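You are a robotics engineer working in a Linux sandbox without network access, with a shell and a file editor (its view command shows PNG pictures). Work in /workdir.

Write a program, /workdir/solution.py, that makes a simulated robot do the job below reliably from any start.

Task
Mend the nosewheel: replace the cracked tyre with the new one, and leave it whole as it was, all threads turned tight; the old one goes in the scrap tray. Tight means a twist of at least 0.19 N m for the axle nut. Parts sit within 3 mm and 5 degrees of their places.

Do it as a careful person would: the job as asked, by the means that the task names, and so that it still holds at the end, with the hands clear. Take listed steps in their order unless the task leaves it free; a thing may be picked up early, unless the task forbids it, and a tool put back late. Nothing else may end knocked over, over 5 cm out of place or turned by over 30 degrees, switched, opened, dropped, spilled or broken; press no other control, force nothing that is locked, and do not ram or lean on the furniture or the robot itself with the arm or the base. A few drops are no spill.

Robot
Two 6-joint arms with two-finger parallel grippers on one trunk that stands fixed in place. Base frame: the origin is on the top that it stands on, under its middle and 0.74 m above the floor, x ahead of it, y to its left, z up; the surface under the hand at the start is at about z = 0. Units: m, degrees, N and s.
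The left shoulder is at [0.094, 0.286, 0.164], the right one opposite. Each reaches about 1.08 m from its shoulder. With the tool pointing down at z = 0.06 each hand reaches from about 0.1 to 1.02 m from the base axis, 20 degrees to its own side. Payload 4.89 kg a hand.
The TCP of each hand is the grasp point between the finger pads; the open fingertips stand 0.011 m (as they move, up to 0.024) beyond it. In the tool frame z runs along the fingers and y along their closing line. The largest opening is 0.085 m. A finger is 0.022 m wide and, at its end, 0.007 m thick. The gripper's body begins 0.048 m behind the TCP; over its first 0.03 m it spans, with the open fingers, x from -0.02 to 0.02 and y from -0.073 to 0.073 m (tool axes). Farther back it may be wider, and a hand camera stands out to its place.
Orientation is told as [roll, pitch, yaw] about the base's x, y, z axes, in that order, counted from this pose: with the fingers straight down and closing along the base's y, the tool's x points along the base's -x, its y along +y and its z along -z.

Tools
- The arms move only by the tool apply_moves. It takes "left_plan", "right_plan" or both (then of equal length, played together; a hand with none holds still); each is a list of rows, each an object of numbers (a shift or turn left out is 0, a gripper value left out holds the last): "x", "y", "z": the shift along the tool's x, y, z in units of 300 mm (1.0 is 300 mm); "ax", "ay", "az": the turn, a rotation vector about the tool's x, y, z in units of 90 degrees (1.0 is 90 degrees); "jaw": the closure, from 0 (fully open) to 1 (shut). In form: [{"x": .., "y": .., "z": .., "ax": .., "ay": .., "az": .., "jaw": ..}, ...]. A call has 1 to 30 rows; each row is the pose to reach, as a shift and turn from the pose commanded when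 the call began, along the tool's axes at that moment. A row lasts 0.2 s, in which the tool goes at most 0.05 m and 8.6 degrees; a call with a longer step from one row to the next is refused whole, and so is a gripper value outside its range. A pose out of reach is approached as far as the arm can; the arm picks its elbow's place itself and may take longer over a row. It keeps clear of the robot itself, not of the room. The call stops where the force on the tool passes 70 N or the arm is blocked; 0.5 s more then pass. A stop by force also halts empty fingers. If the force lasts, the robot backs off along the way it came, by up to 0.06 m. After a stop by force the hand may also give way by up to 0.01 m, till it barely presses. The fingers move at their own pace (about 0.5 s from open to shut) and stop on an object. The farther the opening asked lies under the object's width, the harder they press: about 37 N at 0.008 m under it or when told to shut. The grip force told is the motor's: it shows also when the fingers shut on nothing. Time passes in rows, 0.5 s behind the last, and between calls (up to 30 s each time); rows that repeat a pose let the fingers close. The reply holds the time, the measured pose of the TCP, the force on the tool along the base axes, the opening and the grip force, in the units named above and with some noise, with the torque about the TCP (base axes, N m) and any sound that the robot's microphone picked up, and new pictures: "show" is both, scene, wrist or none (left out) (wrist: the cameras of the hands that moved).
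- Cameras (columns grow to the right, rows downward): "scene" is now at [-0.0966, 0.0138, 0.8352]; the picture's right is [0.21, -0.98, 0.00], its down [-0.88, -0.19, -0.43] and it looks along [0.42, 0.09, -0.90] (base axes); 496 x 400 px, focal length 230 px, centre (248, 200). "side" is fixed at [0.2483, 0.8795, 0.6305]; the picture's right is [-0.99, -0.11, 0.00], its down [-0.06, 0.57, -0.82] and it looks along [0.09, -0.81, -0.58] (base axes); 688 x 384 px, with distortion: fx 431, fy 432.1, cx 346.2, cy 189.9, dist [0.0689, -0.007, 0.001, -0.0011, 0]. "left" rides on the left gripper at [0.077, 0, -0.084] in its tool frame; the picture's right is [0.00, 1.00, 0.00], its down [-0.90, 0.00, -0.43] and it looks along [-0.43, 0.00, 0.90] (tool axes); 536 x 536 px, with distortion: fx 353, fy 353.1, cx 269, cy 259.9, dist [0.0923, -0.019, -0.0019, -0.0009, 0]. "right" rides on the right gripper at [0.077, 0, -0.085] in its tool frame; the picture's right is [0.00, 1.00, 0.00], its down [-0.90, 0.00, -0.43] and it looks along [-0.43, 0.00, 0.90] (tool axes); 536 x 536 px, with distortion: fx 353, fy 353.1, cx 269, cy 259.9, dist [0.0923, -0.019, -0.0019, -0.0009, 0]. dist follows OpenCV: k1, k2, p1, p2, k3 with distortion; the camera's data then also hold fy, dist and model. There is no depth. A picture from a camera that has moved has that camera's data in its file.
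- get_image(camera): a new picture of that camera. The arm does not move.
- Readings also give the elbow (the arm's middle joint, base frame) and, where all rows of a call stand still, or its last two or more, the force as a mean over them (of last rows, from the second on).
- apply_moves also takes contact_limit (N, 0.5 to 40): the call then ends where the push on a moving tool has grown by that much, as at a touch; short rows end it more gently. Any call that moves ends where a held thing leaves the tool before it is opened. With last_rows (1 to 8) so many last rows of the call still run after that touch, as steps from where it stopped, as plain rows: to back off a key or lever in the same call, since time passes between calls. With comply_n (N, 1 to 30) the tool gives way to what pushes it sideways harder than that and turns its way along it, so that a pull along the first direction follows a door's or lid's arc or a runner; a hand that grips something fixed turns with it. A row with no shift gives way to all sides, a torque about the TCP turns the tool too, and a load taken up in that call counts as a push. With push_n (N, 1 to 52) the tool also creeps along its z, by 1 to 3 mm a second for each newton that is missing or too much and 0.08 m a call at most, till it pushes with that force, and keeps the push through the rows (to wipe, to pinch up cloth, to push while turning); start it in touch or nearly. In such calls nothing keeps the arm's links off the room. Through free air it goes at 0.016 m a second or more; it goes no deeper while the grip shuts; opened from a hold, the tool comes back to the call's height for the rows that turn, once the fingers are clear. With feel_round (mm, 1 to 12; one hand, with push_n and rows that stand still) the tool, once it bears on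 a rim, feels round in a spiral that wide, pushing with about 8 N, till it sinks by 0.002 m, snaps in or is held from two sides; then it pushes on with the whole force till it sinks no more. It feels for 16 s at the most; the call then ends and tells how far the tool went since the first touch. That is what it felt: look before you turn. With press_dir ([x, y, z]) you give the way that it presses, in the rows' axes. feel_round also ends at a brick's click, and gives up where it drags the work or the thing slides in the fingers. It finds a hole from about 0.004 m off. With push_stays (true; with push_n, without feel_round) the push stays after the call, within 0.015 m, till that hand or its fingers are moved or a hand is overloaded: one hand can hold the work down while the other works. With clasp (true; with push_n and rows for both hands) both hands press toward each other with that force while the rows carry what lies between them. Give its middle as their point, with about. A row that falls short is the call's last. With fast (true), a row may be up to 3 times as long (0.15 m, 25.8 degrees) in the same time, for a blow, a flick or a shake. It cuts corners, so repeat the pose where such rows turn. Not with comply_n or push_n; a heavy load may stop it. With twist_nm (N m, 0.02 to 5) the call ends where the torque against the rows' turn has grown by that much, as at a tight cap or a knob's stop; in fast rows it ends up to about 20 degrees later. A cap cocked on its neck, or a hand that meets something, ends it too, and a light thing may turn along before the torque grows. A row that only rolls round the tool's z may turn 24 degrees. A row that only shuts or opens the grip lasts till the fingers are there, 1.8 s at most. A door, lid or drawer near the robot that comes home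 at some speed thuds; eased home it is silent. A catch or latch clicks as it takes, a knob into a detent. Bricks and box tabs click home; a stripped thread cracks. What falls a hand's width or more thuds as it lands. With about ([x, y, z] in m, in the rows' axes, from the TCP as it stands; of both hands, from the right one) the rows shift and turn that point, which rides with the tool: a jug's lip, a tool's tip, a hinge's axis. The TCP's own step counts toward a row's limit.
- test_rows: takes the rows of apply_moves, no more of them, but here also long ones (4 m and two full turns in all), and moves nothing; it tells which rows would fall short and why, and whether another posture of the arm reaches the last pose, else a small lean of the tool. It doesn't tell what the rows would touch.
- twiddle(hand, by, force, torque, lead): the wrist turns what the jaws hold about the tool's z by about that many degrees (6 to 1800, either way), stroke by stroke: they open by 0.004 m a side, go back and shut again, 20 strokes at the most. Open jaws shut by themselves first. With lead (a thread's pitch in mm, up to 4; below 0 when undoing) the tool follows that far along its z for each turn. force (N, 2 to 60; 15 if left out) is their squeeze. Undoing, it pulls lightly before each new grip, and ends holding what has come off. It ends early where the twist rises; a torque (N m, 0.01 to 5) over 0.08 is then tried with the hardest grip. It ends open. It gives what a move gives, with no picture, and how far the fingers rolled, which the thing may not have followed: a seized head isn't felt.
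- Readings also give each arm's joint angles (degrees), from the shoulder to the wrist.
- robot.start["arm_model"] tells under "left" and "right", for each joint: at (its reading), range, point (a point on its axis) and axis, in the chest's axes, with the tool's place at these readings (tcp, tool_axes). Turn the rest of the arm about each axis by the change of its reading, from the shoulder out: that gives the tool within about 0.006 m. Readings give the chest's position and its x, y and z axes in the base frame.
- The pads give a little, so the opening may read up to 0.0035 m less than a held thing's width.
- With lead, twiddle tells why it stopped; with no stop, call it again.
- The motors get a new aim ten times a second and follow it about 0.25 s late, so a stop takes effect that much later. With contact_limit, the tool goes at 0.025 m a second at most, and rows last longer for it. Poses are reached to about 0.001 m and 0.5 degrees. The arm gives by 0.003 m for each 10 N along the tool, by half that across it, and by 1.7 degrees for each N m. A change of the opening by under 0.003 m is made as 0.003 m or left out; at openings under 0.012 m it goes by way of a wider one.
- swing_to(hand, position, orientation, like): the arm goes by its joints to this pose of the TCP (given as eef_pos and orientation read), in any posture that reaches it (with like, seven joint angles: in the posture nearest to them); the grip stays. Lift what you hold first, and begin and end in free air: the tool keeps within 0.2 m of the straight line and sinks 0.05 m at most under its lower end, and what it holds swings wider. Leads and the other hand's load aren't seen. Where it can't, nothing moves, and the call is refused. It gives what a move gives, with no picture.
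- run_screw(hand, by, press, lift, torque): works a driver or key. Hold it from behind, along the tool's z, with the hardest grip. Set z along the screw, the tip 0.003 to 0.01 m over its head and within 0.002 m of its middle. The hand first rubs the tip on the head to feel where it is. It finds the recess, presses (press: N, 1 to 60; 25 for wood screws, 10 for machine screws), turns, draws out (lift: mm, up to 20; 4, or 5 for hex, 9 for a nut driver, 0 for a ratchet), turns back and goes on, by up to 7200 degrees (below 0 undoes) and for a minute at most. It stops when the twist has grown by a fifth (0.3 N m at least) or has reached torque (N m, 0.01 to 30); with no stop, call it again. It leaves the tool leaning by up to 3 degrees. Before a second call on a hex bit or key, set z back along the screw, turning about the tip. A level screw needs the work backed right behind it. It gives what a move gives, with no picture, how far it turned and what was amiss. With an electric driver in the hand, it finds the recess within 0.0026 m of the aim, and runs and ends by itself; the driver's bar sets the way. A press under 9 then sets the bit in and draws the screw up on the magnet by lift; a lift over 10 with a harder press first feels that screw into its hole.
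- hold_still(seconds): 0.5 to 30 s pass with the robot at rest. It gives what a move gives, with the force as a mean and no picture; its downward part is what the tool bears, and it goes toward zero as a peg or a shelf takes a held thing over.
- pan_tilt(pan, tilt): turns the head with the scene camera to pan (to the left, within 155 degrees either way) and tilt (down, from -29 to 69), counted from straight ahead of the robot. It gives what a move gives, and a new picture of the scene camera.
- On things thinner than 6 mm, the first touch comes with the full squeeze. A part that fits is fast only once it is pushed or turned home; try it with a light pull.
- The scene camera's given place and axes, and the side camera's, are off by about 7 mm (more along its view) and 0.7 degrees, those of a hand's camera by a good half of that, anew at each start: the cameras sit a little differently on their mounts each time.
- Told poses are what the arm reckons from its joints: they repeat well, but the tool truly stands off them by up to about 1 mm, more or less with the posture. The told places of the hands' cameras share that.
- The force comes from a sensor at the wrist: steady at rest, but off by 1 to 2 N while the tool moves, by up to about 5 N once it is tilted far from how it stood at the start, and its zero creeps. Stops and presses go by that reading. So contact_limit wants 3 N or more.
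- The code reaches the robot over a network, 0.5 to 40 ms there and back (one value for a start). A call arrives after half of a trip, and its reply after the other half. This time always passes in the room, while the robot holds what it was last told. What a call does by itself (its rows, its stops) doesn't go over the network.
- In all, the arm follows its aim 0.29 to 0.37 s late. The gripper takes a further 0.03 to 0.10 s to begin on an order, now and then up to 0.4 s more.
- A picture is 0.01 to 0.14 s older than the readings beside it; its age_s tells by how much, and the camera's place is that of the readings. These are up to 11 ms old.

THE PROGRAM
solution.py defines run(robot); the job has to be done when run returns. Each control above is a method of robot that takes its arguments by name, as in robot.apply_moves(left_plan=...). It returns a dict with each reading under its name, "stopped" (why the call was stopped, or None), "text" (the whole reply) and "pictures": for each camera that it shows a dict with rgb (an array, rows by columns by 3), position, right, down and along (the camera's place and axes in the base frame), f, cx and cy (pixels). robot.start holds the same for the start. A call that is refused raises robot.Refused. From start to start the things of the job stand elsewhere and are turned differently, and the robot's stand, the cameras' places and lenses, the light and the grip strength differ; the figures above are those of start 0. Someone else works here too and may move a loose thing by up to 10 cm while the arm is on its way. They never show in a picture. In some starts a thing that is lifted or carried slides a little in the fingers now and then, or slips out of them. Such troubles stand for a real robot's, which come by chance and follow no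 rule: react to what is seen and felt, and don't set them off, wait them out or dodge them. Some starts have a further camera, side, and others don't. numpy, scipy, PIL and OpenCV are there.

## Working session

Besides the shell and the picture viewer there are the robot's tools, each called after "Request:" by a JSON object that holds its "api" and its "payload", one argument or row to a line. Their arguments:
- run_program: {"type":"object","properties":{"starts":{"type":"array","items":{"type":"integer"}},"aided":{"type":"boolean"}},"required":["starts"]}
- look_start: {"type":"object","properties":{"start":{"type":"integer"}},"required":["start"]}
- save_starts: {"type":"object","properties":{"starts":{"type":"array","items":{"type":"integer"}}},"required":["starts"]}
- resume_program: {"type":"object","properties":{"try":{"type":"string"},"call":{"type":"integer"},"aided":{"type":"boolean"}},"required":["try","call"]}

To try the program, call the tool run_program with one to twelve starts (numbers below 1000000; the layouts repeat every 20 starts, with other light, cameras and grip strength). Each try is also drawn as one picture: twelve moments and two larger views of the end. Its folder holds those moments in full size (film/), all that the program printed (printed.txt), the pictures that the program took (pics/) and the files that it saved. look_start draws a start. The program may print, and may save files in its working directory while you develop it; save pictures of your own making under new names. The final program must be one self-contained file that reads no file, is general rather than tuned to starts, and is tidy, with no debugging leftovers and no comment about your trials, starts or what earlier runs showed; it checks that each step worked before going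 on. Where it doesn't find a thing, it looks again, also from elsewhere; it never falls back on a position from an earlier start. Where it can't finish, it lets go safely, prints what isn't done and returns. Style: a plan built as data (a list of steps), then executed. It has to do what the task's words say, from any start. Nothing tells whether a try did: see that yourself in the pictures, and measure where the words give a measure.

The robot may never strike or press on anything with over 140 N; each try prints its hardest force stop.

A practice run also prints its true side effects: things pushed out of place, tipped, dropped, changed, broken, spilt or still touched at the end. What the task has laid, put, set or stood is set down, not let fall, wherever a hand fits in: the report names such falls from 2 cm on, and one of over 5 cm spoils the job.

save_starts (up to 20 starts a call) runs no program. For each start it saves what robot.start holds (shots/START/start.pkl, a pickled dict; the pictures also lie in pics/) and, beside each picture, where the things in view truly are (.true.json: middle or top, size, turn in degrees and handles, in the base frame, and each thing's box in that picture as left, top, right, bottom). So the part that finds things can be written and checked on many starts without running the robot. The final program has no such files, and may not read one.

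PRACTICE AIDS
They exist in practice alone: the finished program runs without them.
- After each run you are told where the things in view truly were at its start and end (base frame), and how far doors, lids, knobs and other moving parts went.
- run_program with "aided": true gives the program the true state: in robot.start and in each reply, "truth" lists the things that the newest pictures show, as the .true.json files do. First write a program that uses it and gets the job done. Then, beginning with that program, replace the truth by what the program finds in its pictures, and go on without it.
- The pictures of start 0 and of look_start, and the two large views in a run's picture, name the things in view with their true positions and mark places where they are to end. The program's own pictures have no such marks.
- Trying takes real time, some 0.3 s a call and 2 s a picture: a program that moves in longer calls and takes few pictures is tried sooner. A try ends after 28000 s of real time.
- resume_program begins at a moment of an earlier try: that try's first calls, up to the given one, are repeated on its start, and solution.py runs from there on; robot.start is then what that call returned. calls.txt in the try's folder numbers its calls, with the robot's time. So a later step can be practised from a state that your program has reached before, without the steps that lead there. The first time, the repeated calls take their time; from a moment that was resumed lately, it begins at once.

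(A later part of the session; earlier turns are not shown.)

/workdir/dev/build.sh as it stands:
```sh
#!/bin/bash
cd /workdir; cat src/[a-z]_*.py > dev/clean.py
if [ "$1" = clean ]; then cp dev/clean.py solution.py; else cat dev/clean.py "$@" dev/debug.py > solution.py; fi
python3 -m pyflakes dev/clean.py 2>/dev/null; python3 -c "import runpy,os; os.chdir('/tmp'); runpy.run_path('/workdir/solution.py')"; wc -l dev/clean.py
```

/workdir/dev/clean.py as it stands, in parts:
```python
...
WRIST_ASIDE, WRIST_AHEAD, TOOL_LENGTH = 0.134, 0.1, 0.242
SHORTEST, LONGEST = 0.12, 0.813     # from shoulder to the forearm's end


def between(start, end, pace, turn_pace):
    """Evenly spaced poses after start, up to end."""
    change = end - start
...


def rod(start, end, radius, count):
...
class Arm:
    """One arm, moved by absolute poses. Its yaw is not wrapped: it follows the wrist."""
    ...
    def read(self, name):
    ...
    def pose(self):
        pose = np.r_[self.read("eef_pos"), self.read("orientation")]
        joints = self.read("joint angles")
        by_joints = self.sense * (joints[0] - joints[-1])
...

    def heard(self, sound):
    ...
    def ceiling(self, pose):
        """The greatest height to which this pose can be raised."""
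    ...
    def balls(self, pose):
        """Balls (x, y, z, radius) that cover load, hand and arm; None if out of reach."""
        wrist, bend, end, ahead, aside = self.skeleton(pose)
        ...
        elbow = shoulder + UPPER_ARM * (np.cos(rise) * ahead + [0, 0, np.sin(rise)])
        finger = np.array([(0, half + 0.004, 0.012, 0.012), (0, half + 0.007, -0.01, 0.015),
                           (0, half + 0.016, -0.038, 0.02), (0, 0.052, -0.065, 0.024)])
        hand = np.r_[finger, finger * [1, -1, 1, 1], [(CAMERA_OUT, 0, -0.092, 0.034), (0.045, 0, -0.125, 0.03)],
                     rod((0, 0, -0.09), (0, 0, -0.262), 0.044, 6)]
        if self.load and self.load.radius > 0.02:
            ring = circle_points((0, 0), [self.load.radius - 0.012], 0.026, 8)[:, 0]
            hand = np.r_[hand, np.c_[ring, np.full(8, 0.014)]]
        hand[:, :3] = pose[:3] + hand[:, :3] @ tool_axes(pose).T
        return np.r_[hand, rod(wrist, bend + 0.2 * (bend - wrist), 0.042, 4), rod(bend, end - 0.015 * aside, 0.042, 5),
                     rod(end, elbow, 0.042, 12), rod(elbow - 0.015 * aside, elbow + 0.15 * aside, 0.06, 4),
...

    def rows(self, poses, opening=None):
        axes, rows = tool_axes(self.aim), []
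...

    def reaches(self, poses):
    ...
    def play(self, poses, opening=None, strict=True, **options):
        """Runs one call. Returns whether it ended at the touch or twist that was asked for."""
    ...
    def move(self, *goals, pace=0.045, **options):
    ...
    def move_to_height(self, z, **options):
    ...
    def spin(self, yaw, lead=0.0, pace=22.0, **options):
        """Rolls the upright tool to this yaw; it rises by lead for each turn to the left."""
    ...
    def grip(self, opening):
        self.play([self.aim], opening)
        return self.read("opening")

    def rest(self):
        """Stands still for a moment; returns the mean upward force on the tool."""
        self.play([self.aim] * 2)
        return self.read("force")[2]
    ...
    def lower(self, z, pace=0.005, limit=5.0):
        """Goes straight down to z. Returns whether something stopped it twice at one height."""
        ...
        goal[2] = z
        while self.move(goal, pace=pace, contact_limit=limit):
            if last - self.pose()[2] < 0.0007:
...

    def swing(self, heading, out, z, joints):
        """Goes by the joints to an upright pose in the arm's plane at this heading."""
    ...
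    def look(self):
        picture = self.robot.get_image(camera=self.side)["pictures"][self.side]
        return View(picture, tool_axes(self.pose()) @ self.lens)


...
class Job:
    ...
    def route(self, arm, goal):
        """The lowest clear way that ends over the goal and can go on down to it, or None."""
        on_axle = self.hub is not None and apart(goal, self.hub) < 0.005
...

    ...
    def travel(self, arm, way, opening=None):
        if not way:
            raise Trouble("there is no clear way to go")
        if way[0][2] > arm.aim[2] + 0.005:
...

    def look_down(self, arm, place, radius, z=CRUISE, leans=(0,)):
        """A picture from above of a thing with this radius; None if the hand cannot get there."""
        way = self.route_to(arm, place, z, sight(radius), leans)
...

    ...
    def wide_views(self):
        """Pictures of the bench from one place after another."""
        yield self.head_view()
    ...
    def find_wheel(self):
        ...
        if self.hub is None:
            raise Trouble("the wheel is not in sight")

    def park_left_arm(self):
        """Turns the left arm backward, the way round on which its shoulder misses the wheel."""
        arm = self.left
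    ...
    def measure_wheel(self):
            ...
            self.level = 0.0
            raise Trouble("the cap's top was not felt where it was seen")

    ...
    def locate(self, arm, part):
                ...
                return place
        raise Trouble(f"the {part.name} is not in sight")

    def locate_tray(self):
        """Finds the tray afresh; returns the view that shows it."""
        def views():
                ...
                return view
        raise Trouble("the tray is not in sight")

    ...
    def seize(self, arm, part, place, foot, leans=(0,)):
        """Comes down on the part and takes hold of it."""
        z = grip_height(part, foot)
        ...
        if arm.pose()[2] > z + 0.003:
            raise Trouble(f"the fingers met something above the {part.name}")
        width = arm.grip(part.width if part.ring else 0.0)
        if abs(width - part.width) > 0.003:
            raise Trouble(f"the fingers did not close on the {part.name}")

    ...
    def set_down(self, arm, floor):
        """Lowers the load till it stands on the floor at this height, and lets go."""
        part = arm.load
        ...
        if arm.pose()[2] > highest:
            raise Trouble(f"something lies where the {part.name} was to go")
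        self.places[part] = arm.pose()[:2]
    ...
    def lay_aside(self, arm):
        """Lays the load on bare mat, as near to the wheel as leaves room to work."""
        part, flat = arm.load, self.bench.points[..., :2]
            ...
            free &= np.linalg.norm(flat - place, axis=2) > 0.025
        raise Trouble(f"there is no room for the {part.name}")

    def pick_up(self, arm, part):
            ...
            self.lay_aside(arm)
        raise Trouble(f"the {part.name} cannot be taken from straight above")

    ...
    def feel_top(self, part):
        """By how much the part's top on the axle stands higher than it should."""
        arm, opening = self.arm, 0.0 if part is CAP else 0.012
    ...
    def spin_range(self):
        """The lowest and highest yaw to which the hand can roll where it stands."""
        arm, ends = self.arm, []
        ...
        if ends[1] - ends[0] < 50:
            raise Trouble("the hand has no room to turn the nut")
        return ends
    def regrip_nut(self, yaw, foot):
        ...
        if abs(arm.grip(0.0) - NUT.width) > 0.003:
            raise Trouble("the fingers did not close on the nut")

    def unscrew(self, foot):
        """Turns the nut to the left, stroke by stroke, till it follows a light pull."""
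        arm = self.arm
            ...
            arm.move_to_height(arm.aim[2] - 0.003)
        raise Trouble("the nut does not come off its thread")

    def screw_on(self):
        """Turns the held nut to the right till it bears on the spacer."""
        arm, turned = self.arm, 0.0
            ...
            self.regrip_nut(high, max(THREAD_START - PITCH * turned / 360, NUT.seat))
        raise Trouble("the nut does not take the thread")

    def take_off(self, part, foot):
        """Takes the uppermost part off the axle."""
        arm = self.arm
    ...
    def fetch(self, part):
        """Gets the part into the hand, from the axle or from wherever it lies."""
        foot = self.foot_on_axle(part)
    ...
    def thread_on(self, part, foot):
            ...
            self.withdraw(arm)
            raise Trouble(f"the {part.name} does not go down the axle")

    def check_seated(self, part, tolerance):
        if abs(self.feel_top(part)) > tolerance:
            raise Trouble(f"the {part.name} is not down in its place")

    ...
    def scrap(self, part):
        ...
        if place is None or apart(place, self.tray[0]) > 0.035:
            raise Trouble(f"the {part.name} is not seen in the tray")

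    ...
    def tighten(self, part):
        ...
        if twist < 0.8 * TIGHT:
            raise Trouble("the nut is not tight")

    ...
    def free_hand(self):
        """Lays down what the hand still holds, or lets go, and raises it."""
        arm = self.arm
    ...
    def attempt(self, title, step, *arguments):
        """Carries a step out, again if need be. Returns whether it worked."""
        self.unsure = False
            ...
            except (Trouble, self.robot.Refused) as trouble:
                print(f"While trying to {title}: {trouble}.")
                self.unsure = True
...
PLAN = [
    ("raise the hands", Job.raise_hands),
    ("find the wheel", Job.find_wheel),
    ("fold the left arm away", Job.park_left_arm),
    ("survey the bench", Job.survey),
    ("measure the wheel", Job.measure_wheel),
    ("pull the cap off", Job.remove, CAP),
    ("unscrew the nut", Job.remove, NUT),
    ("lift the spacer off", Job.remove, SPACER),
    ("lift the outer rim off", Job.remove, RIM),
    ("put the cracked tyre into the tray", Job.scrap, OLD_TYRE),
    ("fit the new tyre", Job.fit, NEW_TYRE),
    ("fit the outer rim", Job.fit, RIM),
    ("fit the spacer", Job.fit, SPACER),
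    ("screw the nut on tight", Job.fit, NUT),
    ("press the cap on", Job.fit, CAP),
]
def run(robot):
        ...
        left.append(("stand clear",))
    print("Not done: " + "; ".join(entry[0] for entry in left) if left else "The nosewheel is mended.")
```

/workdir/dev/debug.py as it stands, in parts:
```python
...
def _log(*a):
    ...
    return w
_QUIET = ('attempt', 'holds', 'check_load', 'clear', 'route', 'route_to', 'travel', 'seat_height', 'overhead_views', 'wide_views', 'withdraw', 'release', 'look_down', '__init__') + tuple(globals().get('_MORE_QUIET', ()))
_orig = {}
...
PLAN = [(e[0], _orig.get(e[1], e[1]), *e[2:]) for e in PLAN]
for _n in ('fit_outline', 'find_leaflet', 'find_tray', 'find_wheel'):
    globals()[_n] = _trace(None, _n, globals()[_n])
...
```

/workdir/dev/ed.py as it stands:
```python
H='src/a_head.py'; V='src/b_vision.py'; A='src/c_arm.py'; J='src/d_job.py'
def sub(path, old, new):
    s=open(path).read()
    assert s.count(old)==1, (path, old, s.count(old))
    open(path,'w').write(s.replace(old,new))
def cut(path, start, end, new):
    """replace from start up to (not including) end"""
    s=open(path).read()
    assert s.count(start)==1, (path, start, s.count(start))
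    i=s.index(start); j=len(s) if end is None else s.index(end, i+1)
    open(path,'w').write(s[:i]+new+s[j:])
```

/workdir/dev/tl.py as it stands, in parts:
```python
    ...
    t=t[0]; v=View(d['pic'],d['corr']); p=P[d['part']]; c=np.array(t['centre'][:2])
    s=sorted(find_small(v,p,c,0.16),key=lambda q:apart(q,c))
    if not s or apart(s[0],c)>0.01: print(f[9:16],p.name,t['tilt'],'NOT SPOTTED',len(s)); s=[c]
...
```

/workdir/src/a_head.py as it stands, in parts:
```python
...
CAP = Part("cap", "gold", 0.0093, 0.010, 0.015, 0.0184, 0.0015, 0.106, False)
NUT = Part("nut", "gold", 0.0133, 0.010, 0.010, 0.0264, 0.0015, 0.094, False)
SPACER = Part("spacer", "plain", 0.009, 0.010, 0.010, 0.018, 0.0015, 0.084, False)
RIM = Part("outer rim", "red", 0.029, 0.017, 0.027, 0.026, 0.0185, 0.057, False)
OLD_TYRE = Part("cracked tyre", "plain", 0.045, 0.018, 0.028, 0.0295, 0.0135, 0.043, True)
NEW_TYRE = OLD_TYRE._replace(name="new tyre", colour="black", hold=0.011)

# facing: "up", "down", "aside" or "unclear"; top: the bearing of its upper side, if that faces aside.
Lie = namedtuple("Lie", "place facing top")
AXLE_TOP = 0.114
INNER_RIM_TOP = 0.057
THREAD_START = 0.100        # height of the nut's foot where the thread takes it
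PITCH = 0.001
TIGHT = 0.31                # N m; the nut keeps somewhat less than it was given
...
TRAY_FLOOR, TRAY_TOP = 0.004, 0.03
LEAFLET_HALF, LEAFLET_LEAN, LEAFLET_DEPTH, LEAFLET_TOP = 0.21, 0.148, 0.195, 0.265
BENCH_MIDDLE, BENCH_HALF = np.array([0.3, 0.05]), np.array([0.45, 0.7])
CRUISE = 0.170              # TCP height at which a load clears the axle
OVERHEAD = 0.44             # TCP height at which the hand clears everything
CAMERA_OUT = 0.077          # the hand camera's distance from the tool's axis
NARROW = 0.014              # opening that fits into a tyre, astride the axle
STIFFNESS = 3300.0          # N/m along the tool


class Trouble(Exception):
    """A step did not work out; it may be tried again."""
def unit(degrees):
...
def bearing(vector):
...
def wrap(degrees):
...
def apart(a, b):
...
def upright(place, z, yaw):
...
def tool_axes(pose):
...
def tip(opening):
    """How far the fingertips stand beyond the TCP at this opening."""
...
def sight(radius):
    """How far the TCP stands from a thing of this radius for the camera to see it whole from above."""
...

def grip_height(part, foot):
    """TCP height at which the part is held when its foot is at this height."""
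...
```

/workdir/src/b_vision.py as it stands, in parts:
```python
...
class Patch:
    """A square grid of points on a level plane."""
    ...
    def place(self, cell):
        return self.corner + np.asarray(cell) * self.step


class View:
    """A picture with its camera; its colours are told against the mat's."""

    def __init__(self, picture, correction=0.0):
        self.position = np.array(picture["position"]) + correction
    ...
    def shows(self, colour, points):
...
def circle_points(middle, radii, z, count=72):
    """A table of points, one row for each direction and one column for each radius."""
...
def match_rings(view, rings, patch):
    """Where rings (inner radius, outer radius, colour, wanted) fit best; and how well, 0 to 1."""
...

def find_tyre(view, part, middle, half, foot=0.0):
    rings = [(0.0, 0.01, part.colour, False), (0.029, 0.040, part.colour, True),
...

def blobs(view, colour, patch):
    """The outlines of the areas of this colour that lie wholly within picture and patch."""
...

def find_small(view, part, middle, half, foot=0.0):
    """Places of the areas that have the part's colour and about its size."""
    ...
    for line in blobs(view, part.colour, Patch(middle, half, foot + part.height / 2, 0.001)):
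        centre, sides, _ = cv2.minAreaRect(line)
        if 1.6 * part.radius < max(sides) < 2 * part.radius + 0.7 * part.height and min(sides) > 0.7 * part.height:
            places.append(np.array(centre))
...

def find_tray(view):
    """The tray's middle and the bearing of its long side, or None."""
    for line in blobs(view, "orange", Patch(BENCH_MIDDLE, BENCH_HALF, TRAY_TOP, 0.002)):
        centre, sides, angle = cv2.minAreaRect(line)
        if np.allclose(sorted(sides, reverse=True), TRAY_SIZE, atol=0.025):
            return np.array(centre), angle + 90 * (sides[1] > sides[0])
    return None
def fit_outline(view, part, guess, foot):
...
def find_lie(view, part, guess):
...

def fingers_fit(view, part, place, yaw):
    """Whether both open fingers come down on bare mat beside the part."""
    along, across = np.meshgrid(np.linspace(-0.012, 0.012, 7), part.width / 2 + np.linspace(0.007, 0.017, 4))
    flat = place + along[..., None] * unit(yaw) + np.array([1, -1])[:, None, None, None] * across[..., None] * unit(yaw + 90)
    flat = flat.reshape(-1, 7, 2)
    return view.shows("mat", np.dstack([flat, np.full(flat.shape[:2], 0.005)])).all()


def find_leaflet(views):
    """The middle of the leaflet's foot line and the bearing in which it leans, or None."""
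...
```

```bash
cd /workdir && cp -r src /tmp/src_v1 && python3 - <<'EOF'
exec(open('dev/ed.py').read())
cut(V,'def find_tyre(','def blobs(','''def find_ring(view, part, middle, half, foot=0.0):
    """The place that looks most like the part's ring round its hole, or None."""
    rings = [(inner * part.radius, outer * part.radius, part.colour, wanted)
             for inner, outer, wanted in ((0.0, 0.22, False), (0.64, 0.89, True), (1.24, 1.42, False))]
    patch = Patch(middle, half, foot + part.height / 2, max(part.radius / 22.5, 0.0007))
    place, score = match_rings(view, rings, patch)
    return place if score > 0.55 else None


''')
cut(V,'def find_small(','def find_tray(','''def find_part(view, part, middle, half, foot=0.0):
    """The places in this view that look like the part, the nearest to the middle first."""
    places = []
    lines = [] if part.ring else blobs(view, part.colour, Patch(middle, half, foot + part.height / 2, 0.001))
    for centre, sides, _ in map(cv2.minAreaRect, lines):
        if 1.6 * part.radius < max(sides) < 2 * part.radius + 0.7 * part.height and min(sides) > 0.7 * part.height:
            places.append(np.array(centre))
    ring = find_ring(view, part, middle, half, foot)
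    if ring is not None and all(apart(ring, place) > part.radius for place in places):
        places.append(ring)
    return sorted(places, key=lambda place: apart(place, middle))


''')
cut(V,'def fingers_fit(','def find_leaflet(','''def fingers_fit(view, part, place, yaw):
    """Whether both open fingers come down on bare mat beside the part."""
    reach = part.width / 2 + np.linspace(0.007, 0.017, 4)
    along, across = np.meshgrid(np.linspace(-0.012, 0.012, 7), np.r_[-reach, reach])
    flat = place + along[..., None] * unit(yaw) + across[..., None] * unit(yaw + 90)
    return view.shows("mat", np.dstack([flat, np.full(along.shape, 0.005)])).all()


''')
sub(A,'''def between(''','''FINGER_BALLS = 8                    # so many of an arm's balls, the first ones, are its fingers


def between(''')
sub(A,'''forearm's end


FINGER''','''forearm's end
FINGER''')
cut(A,'        finger = np.array([(0, half','        hand[:, :3] =','''        finger = np.array([(0, half + 0.004, 0.012, 0.012), (0, half + 0.007, -0.01, 0.015),
                           (0, half + 0.016, -0.038, 0.02)])
        knuckles = [(0, 0.052, -0.065, 0.024), (0, -0.052, -0.065, 0.024)]
        camera = [(CAMERA_OUT, 0, -0.092, 0.034), (0.045, 0, -0.125, 0.03)]
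        load = np.zeros((0, 4))
        if self.load and self.load.radius > 0.02:
            load = np.c_[circle_points((0, 0), [self.load.radius - 0.012], 0.026, 8)[:, 0], np.full(8, 0.014)]
        hand = np.r_[finger, finger * [1, -1, 1, 1], load, knuckles, camera, rod((0, 0, -0.09), (0, 0, -0.262), 0.044, 6)]
''')
sub(A,'''FINGER_BALLS = 8                    # so many of an arm's balls, the first ones, are its fingers
''','')
sub(A,'''        """Balls (x, y, z, radius) that cover load, hand and arm; None if out of reach."""''','''        """Balls (x, y, z, radius) that cover fingers and load, and others for the rest; None if out of reach."""''')
cut(A,'        hand = np.r_[finger, finger *','    def rows(','''        front = np.r_[finger, finger * [1, -1, 1, 1], load]
        hand = np.r_[knuckles, camera, rod((0, 0, -0.09), (0, 0, -0.262), 0.044, 6)]
        for balls in (front, hand):
            balls[:, :3] = pose[:3] + balls[:, :3] @ tool_axes(pose).T
        return front, np.r_[hand, rod(wrist, bend + 0.2 * (bend - wrist), 0.042, 4),
                            rod(bend, end - 0.015 * aside, 0.042, 5), rod(end, elbow, 0.042, 12),
                            rod(elbow - 0.015 * aside, elbow + 0.15 * aside, 0.06, 4),
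                            rod(shoulder + 0.158 * aside, elbow + 0.138 * aside, 0.06, 10)]

''')
sub(A,'''        while self.move(goal, pace=pace, contact_limit=limit):''','''        while self.move(goal, pace=pace, contact_limit=limit, strict=False):''')
sub(V,'''        return self.corner + np.asarray(cell) * self.step
''','''        return self.corner + np.asarray(cell) * self.step

    def cell(self, places):
        """The rows and columns nearest to these places."""
        cells = np.round((places - self.corner) / self.step).astype(int)[..., ::-1]
        return tuple(np.moveaxis(np.clip(cells, 0, np.array(self.points.shape[:2]) - 1), -1, 0))
''')
EOF
cat > src/d_job.py <<'EOF'
# ---------------------------------------------------------------- the job

TRIES = 6
CLUTTER = 0.055             # the height of what may stand where the mat is not bare
LOOK_LEANS = (0, 12, 24)    # a positive lean raises the hand's camera
GRIP_LEANS = (0, 8, -8, 16, -16, 24, -24, 32)
TURNING_LEANS, STEEPEST = (-24, -12, 0), 66
STATIONS = ((0.3, -0.22, 0), (0.27, 0.0, 0), (0.27, 0.22, 0))      # x, y, yaw of the overhead looks
FURTHER_STATIONS = ((0.3, 0.2, 70), (0.27, 0.1, 180), (0.3, -0.15, -90))
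FOLDED = (0.253, 0.66, [-10.0, 0.0, 45.0, 35.0, 90.0, 0.0])        # out, height, joints 2 to 7
PARKED = (0.588, 0.43, [15.0, 0.0, 60.0, 75.0, 90.0, 0.0])


class Job:
    def __init__(self, robot):
        self.robot = robot
        self.left, self.arm = Arm(robot, "left"), Arm(robot, "right")
        self.hub = self.leaflet = self.tray = None
        self.level = 0.0            # what the told heights at the wheel are off by
        self.mounted = {OLD_TYRE, RIM, SPACER, NUT, CAP}
        self.places = {}            # where the loose parts were last known to lie, by name
        self.bench = Patch(BENCH_MIDDLE, BENCH_HALF, 0.0, 0.005)
        self.bare = np.zeros(self.bench.points.shape[:2])       # how far the bare mat reached from each point
        self.walls = (np.inf, -np.inf)                          # x of the wall ahead, y of the one to the right
        self.unsure = False         # whether something went wrong in the present step

    # ---- finding a way

    def room(self, places, but=None):
        """How far the bare mat reaches round these places."""
        room = self.bare[self.bench.cell(places)]
        for part in PARTS:
            if part.name in self.places and not (but and but.name == part.name):
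                room = np.minimum(room, np.linalg.norm(places - self.places[part.name], axis=-1) - part.radius)
        return room

    def clear(self, pose, wheel=True):
        """Whether the arm at this pose keeps off walls, bench, leaflet, the other arm and the wheel."""
        balls = self.arm.balls(pose)
        if balls is None:
            return False
        flat, z, radii = balls[1][:, :2], balls[1][:, 2], balls[1][:, 3]
        gaps = [self.walls[0] - flat[:, 0] - radii, flat[:, 1] - self.walls[1] - radii,
                z - radii - CLUTTER * (self.room(flat, self.arm.load) < radii)]
        balls = np.concatenate(balls)
        flat, z, radii = balls[:, :2], balls[:, 2], balls[:, 3]
        if self.leaflet:
            foot, lean = self.leaflet
            back, across = (flat - foot) @ unit(lean), abs((flat - foot) @ unit(lean + 90))
            before = (z * LEAFLET_LEAN - back * LEAFLET_TOP) / np.hypot(LEAFLET_LEAN, LEAFLET_TOP)
            off = np.max([before, back - LEAFLET_DEPTH, z - LEAFLET_TOP, 0 * z], axis=0)
            gaps.append(np.hypot(off, np.maximum(across - LEAFLET_HALF, 0)) - radii - 0.007)
        posts = [(self.left.base, 0.09, 0.1), (self.left.base, 0.075, 0.25)]
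        if wheel and self.hub is not None:
            posts += [(self.hub, 0.046, 0.075), (self.hub, 0.015, 0.121 if CAP in self.mounted else AXLE_TOP)]
        for place, radius, top in posts:
            out = np.linalg.norm(flat - place, axis=1)
            gaps.append(np.hypot(np.maximum(out - radius, 0), np.maximum(z - top, 0)) - radii)
        return np.concatenate(gaps).min() > 0.008

    def route(self, goal):
        """The lowest clear way that ends over the goal and can go on down to it, or None."""
        arm = self.arm
        on_axle = self.hub is not None and apart(goal, self.hub) < 0.005
        if not self.clear(goal, wheel=not on_axle):
            return None
        for height in np.arange(CRUISE, OVERHEAD, 0.05):
            way = [arm.aim.copy()] + between(arm.aim, goal, 0.03, 15.0)
            for pose in way:
                pose[2] = min(max(pose[2], height), arm.ceiling(pose))
            descent = between(way[-1], goal, 0.03, 15.0)
            if all(map(self.clear, way[1:])) and all(self.clear(pose, wheel=not on_axle) for pose in descent):
                return way if arm.reaches(way + descent) else None
        return None

    def handy_yaws(self, place):
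        """The yaws that the hand can have at this place, the nearest to its present one first."""
        return sorted(self.arm.heading(place) + np.arange(-165, 166, 15), key=lambda yaw: abs(yaw - self.arm.aim[5]))

    def route_to(self, place, z, out=0.0, leans=(0,), yaws=None):
        """A route that takes the fingertips out ahead of this place, by the first lean and yaw that will do.

        The hand leans about its closing line."""
        for lean in leans:
            for yaw in yaws or self.handy_yaws(place):
                goal = upright(place + (out + 0.02 * np.sin(np.radians(lean))) * unit(yaw), z, yaw)
                heading = self.arm.heading(goal)
                goal[4:] = lean, heading + wrap(yaw - heading)
                way = abs(goal[5] - heading) < 168 and self.route(goal)
                if way:
                    return way
        return None

    def travel(self, way, opening=None):
        if not way:
            raise Trouble("there is no clear way to go")
        if way[0][2] > self.arm.aim[2] + 0.005:
            self.arm.move(way[0])
        corners = [b for a, b, c in zip(way, way[1:], way[2:]) if abs(a[2] - 2 * b[2] + c[2]) > 0.001]
        self.arm.move(*corners, way[-1], way[-1], opening=opening)

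    def look_down(self, place, radius, z=CRUISE):
        """A picture from above of a thing with this radius; None if the hand cannot get there."""
        way = self.route_to(place, z, sight(radius), LOOK_LEANS)
        if not way:
            return None
        self.travel(way)
        if self.arm.aim[2] > z + 0.005:
            self.arm.move_to_height(z)
        return self.arm.look()

    def overhead_views(self, stations):
        for x, y, yaw in stations:
            way = self.route(upright((x, y), OVERHEAD, yaw))
            if way:
                self.travel(way)
                yield self.arm.look()

    def head_view(self):
        middle = BENCH_MIDDLE if self.hub is None else self.hub
        reply = self.robot.pan_tilt(pan=float(bearing(middle + [0.2, 0.0])), tilt=64.0)
        return View(reply["pictures"]["scene"])

    def wide_views(self):
        """Pictures of the bench from one place after another."""
        yield from self.overhead_views(STATIONS + FURTHER_STATIONS)
        yield self.head_view()

    # ---- getting ready

    def raise_hands(self):
        for arm in (self.arm, self.left):
            arm.move_to_height(OVERHEAD)
        self.left.swing(self.left.sense * self.left.read("joint angles")[0], *FOLDED)

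    def find_wheel(self):
        self.hub = find_wheel(View(self.robot.start["pictures"]["scene"]))
        if self.hub is None:
            self.hub = next((hub for hub in map(find_wheel, self.wide_views()) if hub is not None), None)
        if self.hub is None:
            raise Trouble("the wheel is not in sight")

    def park_left_arm(self):
        """Turns the left arm backward, the way round on which its shoulder misses the wheel."""
        arm = self.left
        heading, to_hub = arm.sense * arm.read("joint angles")[0], self.hub - arm.base
        in_the_way = np.linalg.norm(to_hub) < 0.235 and bearing(to_hub) < heading - 90
        goal = 165.0 if in_the_way else -165.0
        for step in np.linspace(heading, goal, 5)[1:]:
            arm.swing(step, *FOLDED)
        arm.swing(goal, *PARKED)

    def survey(self):
        """Finds the leaflet, the tray, the new tyre, the bare parts of the mat and the walls beyond it."""
        views = list(self.overhead_views(STATIONS))
        self.leaflet = find_leaflet(views)
        if not self.leaflet:
            views += self.overhead_views(FURTHER_STATIONS)
            self.leaflet = find_leaflet(views + [self.head_view()])
        bare = np.any([view.shows("mat", self.bench.points) for view in views], axis=0)
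        self.bare = cv2.distanceTransform(np.uint8(bare), cv2.DIST_L2, 5) * self.bench.step
        mat = self.bench.points[self.bare > 0.015]
        self.walls = (mat[:, 0].max() + 0.06, mat[:, 1].min() - 0.06)
        for view in views:
            self.tray = find_tray(view) if self.tray is None else self.tray
            for place in find_part(view, NEW_TYRE, BENCH_MIDDLE, BENCH_HALF):
                self.places.setdefault(NEW_TYRE.name, place)

    def measure_wheel(self):
        """Looks down on the rim from all round, which gives its place and the camera's offset; feels its height."""
        arm, terms, seen = self.arm, [], []
        for offset in (-135, -45, 45, 135, 90, 0, -90):
            guess = seen[0] if seen else self.hub
            yaw = arm.heading(guess) + offset
            goal = upright(guess + sight(RIM.radius) * unit(yaw), CRUISE + RIM.seat + RIM.brim - 0.01, yaw)
            way = len(seen) < 4 and self.route(goal)
            if not way:
                continue
            self.travel(way)
            view = arm.look()
            for place in find_part(view, RIM, guess, RIM.radius + 0.04, RIM.seat)[:1]:
                place = fit_outline(view, RIM, place, RIM.seat)
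                if place is not None:
                    terms.append(np.c_[np.eye(2), -tool_axes(arm.pose())[:2, :2]])
                    seen.append(place)
        if len(seen) < 3:
            raise Trouble("the rim was not seen well from three sides")
        terms, seen = np.concatenate(terms), np.concatenate(seen)
        fit = np.linalg.lstsq(terms, seen, rcond=None)[0]
        self.hub = fit[:2]
        if abs(terms @ fit - seen).max() > 0.001:
            raise Trouble("the views of the rim disagree")
        arm.lens[:2] += fit[2:]
        level = self.feel_top(CAP)
        if abs(level) > 0.006:
            raise Trouble("the cap's top was not felt where it was seen")
        self.level = level

    # ---- finding loose things

    def spot(self, view, part, middle, half):
        """The places in this view where the part may lie."""
        others = [place for name, place in self.places.items() if name != part.name]
        places = find_part(view, part, middle, half) if view else []
        return [place for place in places if all(apart(place, other) > 0.012 for other in others)]

    def examine(self, part, guess):
        """A view from above and how the part lies in it, if it lies near the guess."""
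        for _ in range(3):
            view = self.look_down(guess, part.radius)
            for place in self.spot(view, part, guess, 0.16):
                was_bare = part.ring or self.bare[self.bench.cell(place)] > 0
                if apart(guess, place) > 0.012:
                    if was_bare:
                        break
                    continue
                lie = find_lie(view, part, place)
                if was_bare or lie.facing in ("up", "down"):
                    return view, lie
            else:
                return None
            guess = place
        return None

    def locate(self, part):
        """Looks for the part where it last lay, then round there, then all over the bench."""
        def guesses():
            last = self.places.get(part.name)
            if last is not None:
                yield last
                yield from self.spot(self.look_down(last, 0.1, 0.3), part, last, 0.3)
            for view in self.wide_views():
                places = self.spot(view, part, BENCH_MIDDLE, BENCH_HALF)
                yield from sorted(places, key=lambda place: self.bare[self.bench.cell(place)] == 0)[:3]

        for guess in guesses():
            found = self.examine(part, guess)
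            if found:
                self.places[part.name] = found[1].place
                return found
        raise Trouble(f"the {part.name} is not in sight")

    def locate_tray(self):
        """Finds the tray afresh; returns the view that shows it."""
        def views():
            if self.tray is not None:
                yield self.look_down(self.tray, 0.1, 0.33)
            yield from self.overhead_views(STATIONS + FURTHER_STATIONS)

        for view in filter(None, views()):
            self.tray = find_tray(view)
            if self.tray is not None:
                return view
        raise Trouble("the tray is not in sight")

    # ---- gripping and laying down

    def seize(self, part, place, foot, **approach):
        """Comes down on the part and takes hold of it."""
        arm, z = self.arm, grip_height(part, foot)
        arm.gap = NARROW if part.ring else part.width + 0.016
        self.travel(self.route_to(place, z, **approach), arm.gap)
        arm.level = round(arm.aim[4])
        arm.lower(z, limit=7)
        if arm.pose()[2] > z + 0.013:
            raise Trouble(f"the fingers met something above the {part.name}")
        arm.grip(part.width if part.ring else 0.0)
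        if not part.ring and not arm.spans(part):
            raise Trouble(f"the fingers did not close on the {part.name}")

    def holds(self):
        """Whether the load is in the hand; a tyre has to be seen round the fingers."""
        arm = self.arm
        part, pose = arm.load, arm.pose()
        if not part.ring:
            return arm.spans(part)
        points = circle_points(pose, [0.033, 0.036, 0.039], pose[2] - tip(part.width) + 0.009)
        points[..., :2] -= 0.02 * np.sin(np.radians(pose[4])) * unit(pose[5])
        facing = unit(np.arange(72) * 5 - pose[5])[0] < -0.25
        return arm.look().shows(part.colour, points[facing]).mean() > 0.7

    def check_load(self):
        if not self.holds():
            raise Trouble(f"the {self.arm.load.name} is not in the hand")

    def release(self):
        self.arm.grip(self.arm.gap)
        self.arm.load = None

    def withdraw(self):
        arm = self.arm
        top = min(CRUISE, arm.ceiling(arm.aim))
        for z, pace in ((min(arm.aim[2] + 0.025, top), 0.01), (top, 0.045)):
            if z > arm.aim[2] + 0.002:
                arm.move_to_height(z, pace=pace, strict=False)

    def set_down(self, floor):
        """Lowers the load till it stands on the floor at this height, and lets go."""
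        arm, part = self.arm, self.arm.load
        lean = np.radians(arm.aim[4])
        highest = floor + part.height + tip(part.width) + part.radius * abs(np.sin(lean))
        if not arm.lower(highest + 0.003, limit=6):
            arm.lower(floor + 0.015, pace=0.0015, limit=3.5)
        if arm.pose()[2] > highest:
            raise Trouble(f"something lies where the {part.name} was to go")
        self.places[part.name] = arm.pose()[:2] - 0.02 * np.sin(lean) * unit(arm.aim[5])
        self.release()
        self.withdraw()

    def lay_aside(self):
        """Lays the load on bare mat, as near to the wheel as leaves room to work."""
        arm, part, flat = self.arm, self.arm.load, self.bench.points[..., :2]
        need, z = max(0.045, part.radius + 0.02), grip_height(part, 0.0) - 0.005
        distance = np.linalg.norm(flat - self.hub, axis=2)
        free = (self.room(flat, part) > need) & (distance > need + 0.07)
        free &= np.linalg.norm(flat - self.left.base, axis=2) > 0.2
        while free.any():
            place = flat[free][np.argmin(distance[free])]
            near = np.linalg.norm(flat - place, axis=2) < 0.025
            way = self.route_to(place, z - 0.015 * (arm.level > 45), leans=(arm.level,))
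            if way and (arm.level == 0 or self.route_to(place, z)):
                self.travel(way)
                self.bare[near] = np.minimum(self.bare[near], 0.04)
                self.set_down(0.0)
                return
            free &= ~near
        raise Trouble(f"there is no room for the {part.name}")

    def free_grips(self, view, part, place, yaws):
        """The yaws at which the fingers miss the part's neighbours, and the shift that this needs."""
        for out in (0.0, 0.006) if part.width > 1.9 * part.radius else ():
            fitting = [yaw for yaw in yaws if fingers_fit(view, part, place + out * unit(yaw), yaw)]
            if fitting:
                return {"yaws": fitting, "out": out}
        return {"yaws": yaws, "out": 0.0}

    def pick_up(self, part):
        """Lifts the part off the mat. One that lies awkwardly is first moved, or turned up by quarters."""
        arm = self.arm
        for _ in range(6):
            view, lie = self.locate(part)
            overturned = lie.facing in ("down", "aside")
            held = taken_across(part, lie) if overturned else part
            yaws = [lie.top + 180, lie.top] if lie.facing == "aside" else self.handy_yaws(lie.place)
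            approach = self.free_grips(view, held, lie.place, yaws)
            self.seize(held, lie.place, 0.0, leans=TURNING_LEANS if overturned else GRIP_LEANS, **approach)
            arm.load = held
            if overturned:
                arm.level = STEEPEST
            self.withdraw()
            self.check_load()
            if lie.facing == "up" and arm.level == 0 and approach["out"] == 0:
                return
            self.lay_aside()
        raise Trouble(f"the {part.name} cannot be taken from straight above")

    # ---- work at the axle

    def feel_top(self, part):
        """By how much the part's top on the axle stands higher than it should."""
        arm, opening = self.arm, 0.0 if part is CAP else 0.012
        z = part.seat + part.height + self.level + tip(opening)
        self.travel(self.route_to(self.hub, z), opening)
        if not arm.lower(z + 0.008):
            arm.lower(z - 0.008, pace=0.001, limit=3)
        excess = arm.pose()[2] - z
        self.withdraw()
        return excess

    def foot_on_axle(self, part):
        """The height at which the part is felt on the axle, or a tyre seen there; else None."""
        if part.ring:
            view = self.look_down(self.hub, part.radius, 0.22)
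            return None if not view or fit_outline(view, part, self.hub, part.seat) is None else part.seat
        excess = self.feel_top(part)
        return part.seat + excess if excess > -0.004 else None

    def spin_range(self):
        """The lowest and highest yaw to which the hand can roll where it stands."""
        arm, ends = self.arm, []
        for side in (-1, 1):
            for extent in range(160, -161, -20):
                way = between(arm.aim, upright(arm.aim, arm.aim[2], arm.heading(arm.aim) + side * extent), 1.0, 20.0)
                if all(self.clear(pose, wheel=False) for pose in way) and arm.reaches(way):
                    break
            ends.append(way[-1][5])
        if ends[1] - ends[0] < 50:
            raise Trouble("the hand has no room to turn the nut")
        return ends

    def regrip_nut(self, yaw, foot):
        arm = self.arm
        arm.grip(NUT.width + 0.01)
        arm.move(upright(self.hub, grip_height(NUT, foot + self.level), arm.aim[5]))
        arm.spin(yaw)
        arm.grip(0.0)
        if not arm.spans(NUT):
            raise Trouble("the fingers did not close on the nut")

    def unscrew(self, foot):
        """Turns the nut to the left, stroke by stroke, till it follows a light pull."""
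        arm = self.arm
        low, high = self.spin_range()
        for _ in range(int(14 * 360 / (high - low))):
            self.regrip_nut(low, foot)
            arm.spin(high, lead=PITCH)
            foot = min(foot + PITCH * (high - low) / 360, THREAD_START)
            slack = arm.rest()
            arm.move_to_height(arm.aim[2] + 0.003)
            if slack - arm.rest() < 3.0:
                return
            arm.move_to_height(arm.aim[2] - 0.003)
        raise Trouble("the nut does not come off its thread")

    def screw_on(self):
        """Turns the held nut to the right till it bears on the spacer."""
        arm, turned = self.arm, 0.0
        low, high = self.spin_range()
        while turned < 10 * 360:
            start = arm.aim[5]
            arm.move(upright(self.hub, arm.pose()[2] - 0.001, start))
            bears = arm.spin(low, lead=PITCH, pace=12.0, twist_nm=0.1)
            turned += start - arm.aim[5]
            if bears:
                self.regrip_nut(min(high, low + 200), max(THREAD_START - PITCH * turned / 360, NUT.seat))
                return
            self.regrip_nut(high, max(THREAD_START - PITCH * turned / 360, NUT.seat))
        raise Trouble("the nut does not take the thread")

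    def tighten(self):
        arm, twist = self.arm, 0.0
        arm.rest()
        zero = arm.read("moment")[2]
        arm.spin(arm.aim[5] - 60, pace=2.0, twist_nm=0.7 * TIGHT)
        for _ in range(15):
            arm.spin(arm.aim[5] - 2.5)
            twist = max(twist, arm.read("moment")[2] - zero)
            if twist >= TIGHT:
                break
        if twist < 0.8 * TIGHT:
            raise Trouble("the nut is not tight")

    def press_cap(self):
        arm = self.arm
        z = CAP.seat + CAP.height + self.level + tip(0.0)
        self.travel(self.route_to(self.hub, z), 0.0)
        arm.lower(z - 0.002, pace=0.002)
        for _ in range(16):
            arm.move_to_height(arm.aim[2] - 0.0015)
            if arm.heard("snap") or arm.read("force")[2] > 50:
                break
        self.withdraw()

    def take_off(self, part, foot):
        """Takes the uppermost part off the axle."""
        arm = self.arm
        self.seize(part, self.hub, foot + self.level)
        if part is NUT:
            self.unscrew(foot)
        arm.load = part
        arm.move_to_height(arm.aim[2] + 0.018, pace=0.001 if part is CAP else 0.004)
        arm.move_to_height(CRUISE, pace=0.012, contact_limit=15)
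        self.check_load()

    def fetch(self, part):
        """Gets the part into the hand, from the axle or from wherever it lies."""
        foot = self.foot_on_axle(part) if self.unsure else part.seat if part in self.mounted else None
        if foot is None:
            self.mounted.discard(part)
            self.pick_up(part)
        else:
            self.take_off(part, foot)
            self.mounted.discard(part)

    def thread_on(self, part):
        """Lowers the held part over the axle as far as it goes by itself."""
        foot = {NEW_TYRE: INNER_RIM_TOP - part.hold, NUT: THREAD_START, CAP: CAP.seat + 0.002}.get(part, part.seat)
        arm, z = self.arm, grip_height(part, foot + self.level)
        self.travel(self.route_to(self.hub, z))
        arm.lower(grip_height(part, AXLE_TOP + self.level) + 0.006)
        arm.lower(z - 0.004, pace=0.0015, limit=4)
        if arm.pose()[2] > z + 0.0025:
            arm.play([arm.aim] * 3, push_n=6, feel_round=4)
            arm.lower(z - 0.004, pace=0.0015, limit=4)
        if arm.pose()[2] > z + 0.0025:
            raise Trouble(f"the {part.name} does not go down the axle")
        self.places.pop(part.name, None)
        self.mounted.add(part)
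        arm.load = None

    # ---- the steps of the plan

    def remove(self, part):
        self.fetch(part)
        self.lay_aside()

    def scrap(self, part):
        self.locate_tray()
        self.fetch(part)
        self.travel(self.route_to(self.tray, grip_height(part, TRAY_FLOOR) - 0.005, leans=GRIP_LEANS))
        self.check_load()
        self.set_down(TRAY_FLOOR)
        place = find_ring(self.locate_tray(), part, self.tray, 0.12, TRAY_FLOOR)
        if place is None or apart(place, self.tray) > 0.035:
            raise Trouble(f"the {part.name} is not seen in the tray")

    def fit(self, part):
        self.fetch(part)
        self.thread_on(part)
        if part is NUT:
            self.screw_on()
            self.tighten()
        self.release()
        self.withdraw()
        if part is CAP:
            self.press_cap()
        foot = self.foot_on_axle(part)
        if foot is None or abs(foot - part.seat) > (0.0008 if part is CAP else 0.0015):
            raise Trouble(f"the {part.name} is not down in its place")

    def stand_clear(self):
        self.free_hand()
        next(self.overhead_views(STATIONS), None)

    # ---- carrying a step out

    def free_hand(self):
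        """Lays down what the hand still holds, or lets go, and raises it."""
        arm = self.arm
        if arm.load and not self.holds():
            self.places[arm.load.name], arm.load = arm.pose()[:2], None
        if not arm.load:
            self.release()
        self.withdraw()
        if arm.load:
            self.lay_aside()

    def attempt(self, title, step, *arguments):
        """Carries a step out, again if need be. Returns whether it worked."""
        self.unsure = False
        for _ in range(TRIES):
            try:
                if self.unsure:
                    self.free_hand()
                step(self, *arguments)
                return True
            except (Trouble, self.robot.Refused) as trouble:
                print(f"While trying to {title}: {trouble}.")
                self.unsure = True
        return False


PLAN = [
    ("raise the hands", Job.raise_hands),
    ("find the wheel", Job.find_wheel),
    ("fold the left arm away", Job.park_left_arm),
    ("survey the bench", Job.survey),
    ("measure the wheel", Job.measure_wheel),
    ("pull the cap off", Job.remove, CAP),
    ("unscrew the nut", Job.remove, NUT),
    ("lift the spacer off", Job.remove, SPACER),
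    ("lift the outer rim off", Job.remove, RIM),
    ("put the cracked tyre into the tray", Job.scrap, OLD_TYRE),
    ("fit the new tyre", Job.fit, NEW_TYRE),
    ("fit the outer rim", Job.fit, RIM),
    ("fit the spacer", Job.fit, SPACER),
    ("screw the nut on tight", Job.fit, NUT),
    ("press the cap on", Job.fit, CAP),
]


def run(robot):
    job, steps = Job(robot), list(PLAN)
    while steps and job.attempt(*steps[0]):
        del steps[0]
    undone = [title for title, *_ in steps]
    if not job.attempt("take the hands clear", Job.stand_clear):
        undone.append("take the hands clear")
    print("Not done: " + "; ".join(undone) if undone else "The nosewheel is mended.")
EOF
python3 - <<'EOF'
exec(open('dev/ed.py').read())
sub(H,'''hold=0.011)
''','''hold=0.011)
PARTS = (CAP, NUT, SPACER, RIM, OLD_TYRE, NEW_TYRE)
''')
sub(H,'''def grip_height(part, foot):''','''def taken_across(part, lie):
    """The part as it is held when it lies overturned: across its whole width, about its middle."""
    height = part.height if lie.facing == "down" else 2 * part.radius
    return part._replace(width=2 * part.radius, height=height, hold=max(height / 2 - 0.005, 0.003))


def grip_height(part, foot):''')
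sub(H,"STIFFNESS = 3300.0          # N/m along the tool\n","")
sub(V,'''"""The tray's middle and the bearing of its long side, or None."""''','''"""The tray's middle, or None."""''')
sub(V,'''        centre, sides, angle = cv2.minAreaRect(line)
        if np.allclose''','''        centre, sides, _ = cv2.minAreaRect(line)
        if np.allclose''')
sub(V,'return np.array(centre), angle + 90 * (sides[1] > sides[0])','return np.array(centre)')
sub(A,'''        self.play([self.aim], opening)
        return self.read("opening")
''','''        self.play([self.aim], opening)

    def spans(self, part):
        """Whether the shut fingers stand as far apart as they would on this part."""
        return 0.75 * part.width < self.read("opening") < part.width + 0.003
''')
EOF
sed -i "s/^_QUIET = (/_QUIET = ('room', 'handy_yaws', 'spot', /; s/('fit_outline', 'find_leaflet'/('find_lie', 'find_leaflet'/" dev/debug.py
sed -i 's/sorted(find_small(v,p,c,0.16),key=lambda q:apart(q,c))/find_part(v,p,c,0.16)/' dev/tl.py; python3 dev/tl.py | grep -E "NOT|spacer" | cut -c1-70
cat > dev/x_drop.py <<'EOF'


# fault injection: lets chosen parts fall once while they are carried over the mat
_travel = Job.travel
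def _faulty_travel(self, way, opening=None):
    arm = self.arm
    if not hasattr(self, '_rng'):
        self._rng = np.random.default_rng(); self._todo = {p.name: self._rng.integers(1, 3) for p in (CAP, NUT, SPACER, RIM)}
    if way and arm.load and arm.load.name in self._todo and arm.level == 0:
        self._todo[arm.load.name] -= 1
        if self._todo[arm.load.name] == 0:
            del self._todo[arm.load.name]
            f = self._rng.uniform(0.2, 1.0)
            near = apart(arm.aim, self.hub) < 0.01
            at = arm.aim + (way[-1] - arm.aim) * (f if near else 1 - f) * np.array([1, 1, 0, 0, 0, 0])
            arm.move(at)
            if apart(at, self.hub) > 0.09: arm.move_to_height(self._rng.uniform(0.09, 0.17))
            _log('=== DROP', arm.load.name)
            arm.grip(arm.load.width + 0.0045); arm.grip(0.0)
            raise Trouble('DROP')
    return _travel(self, way, opening)
Job.travel = _faulty_travel
EOF
dev/build.sh dev/x_drop.py
```

```text
start27 spacer 90 -141.0 aside 308 [0.3 0.1] n 2 free [np.int64(24), n
start22 spacer 180 -40.0 up None [0.1 0.3] n 2 free [np.int64(24), np.
start23 spacer 180 -142.0 up None [ 0.2 -0. ] n 2 free [np.int64(20), 
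start34 spacer 0 -103.0 up None [ 0.3 -0.1] n 1 free [np.int64(0), np.
start28 spacer 90 -58.0 aside 212 [-0.5  0.4] n 2 free [np.int64(10), 
start38 spacer 180 13.0 up None [-0.7 -0.3] n 1 free [np.int64(0), np.
start20 spacer 90 -107.0 aside 343 [ 1.2 -0.6] n 1 free [np.int64(24),
start31 spacer 0 -102.0 up None [ 0.7 -0.9] n 1 free [np.int64(24), np
1089 dev/clean.py
```

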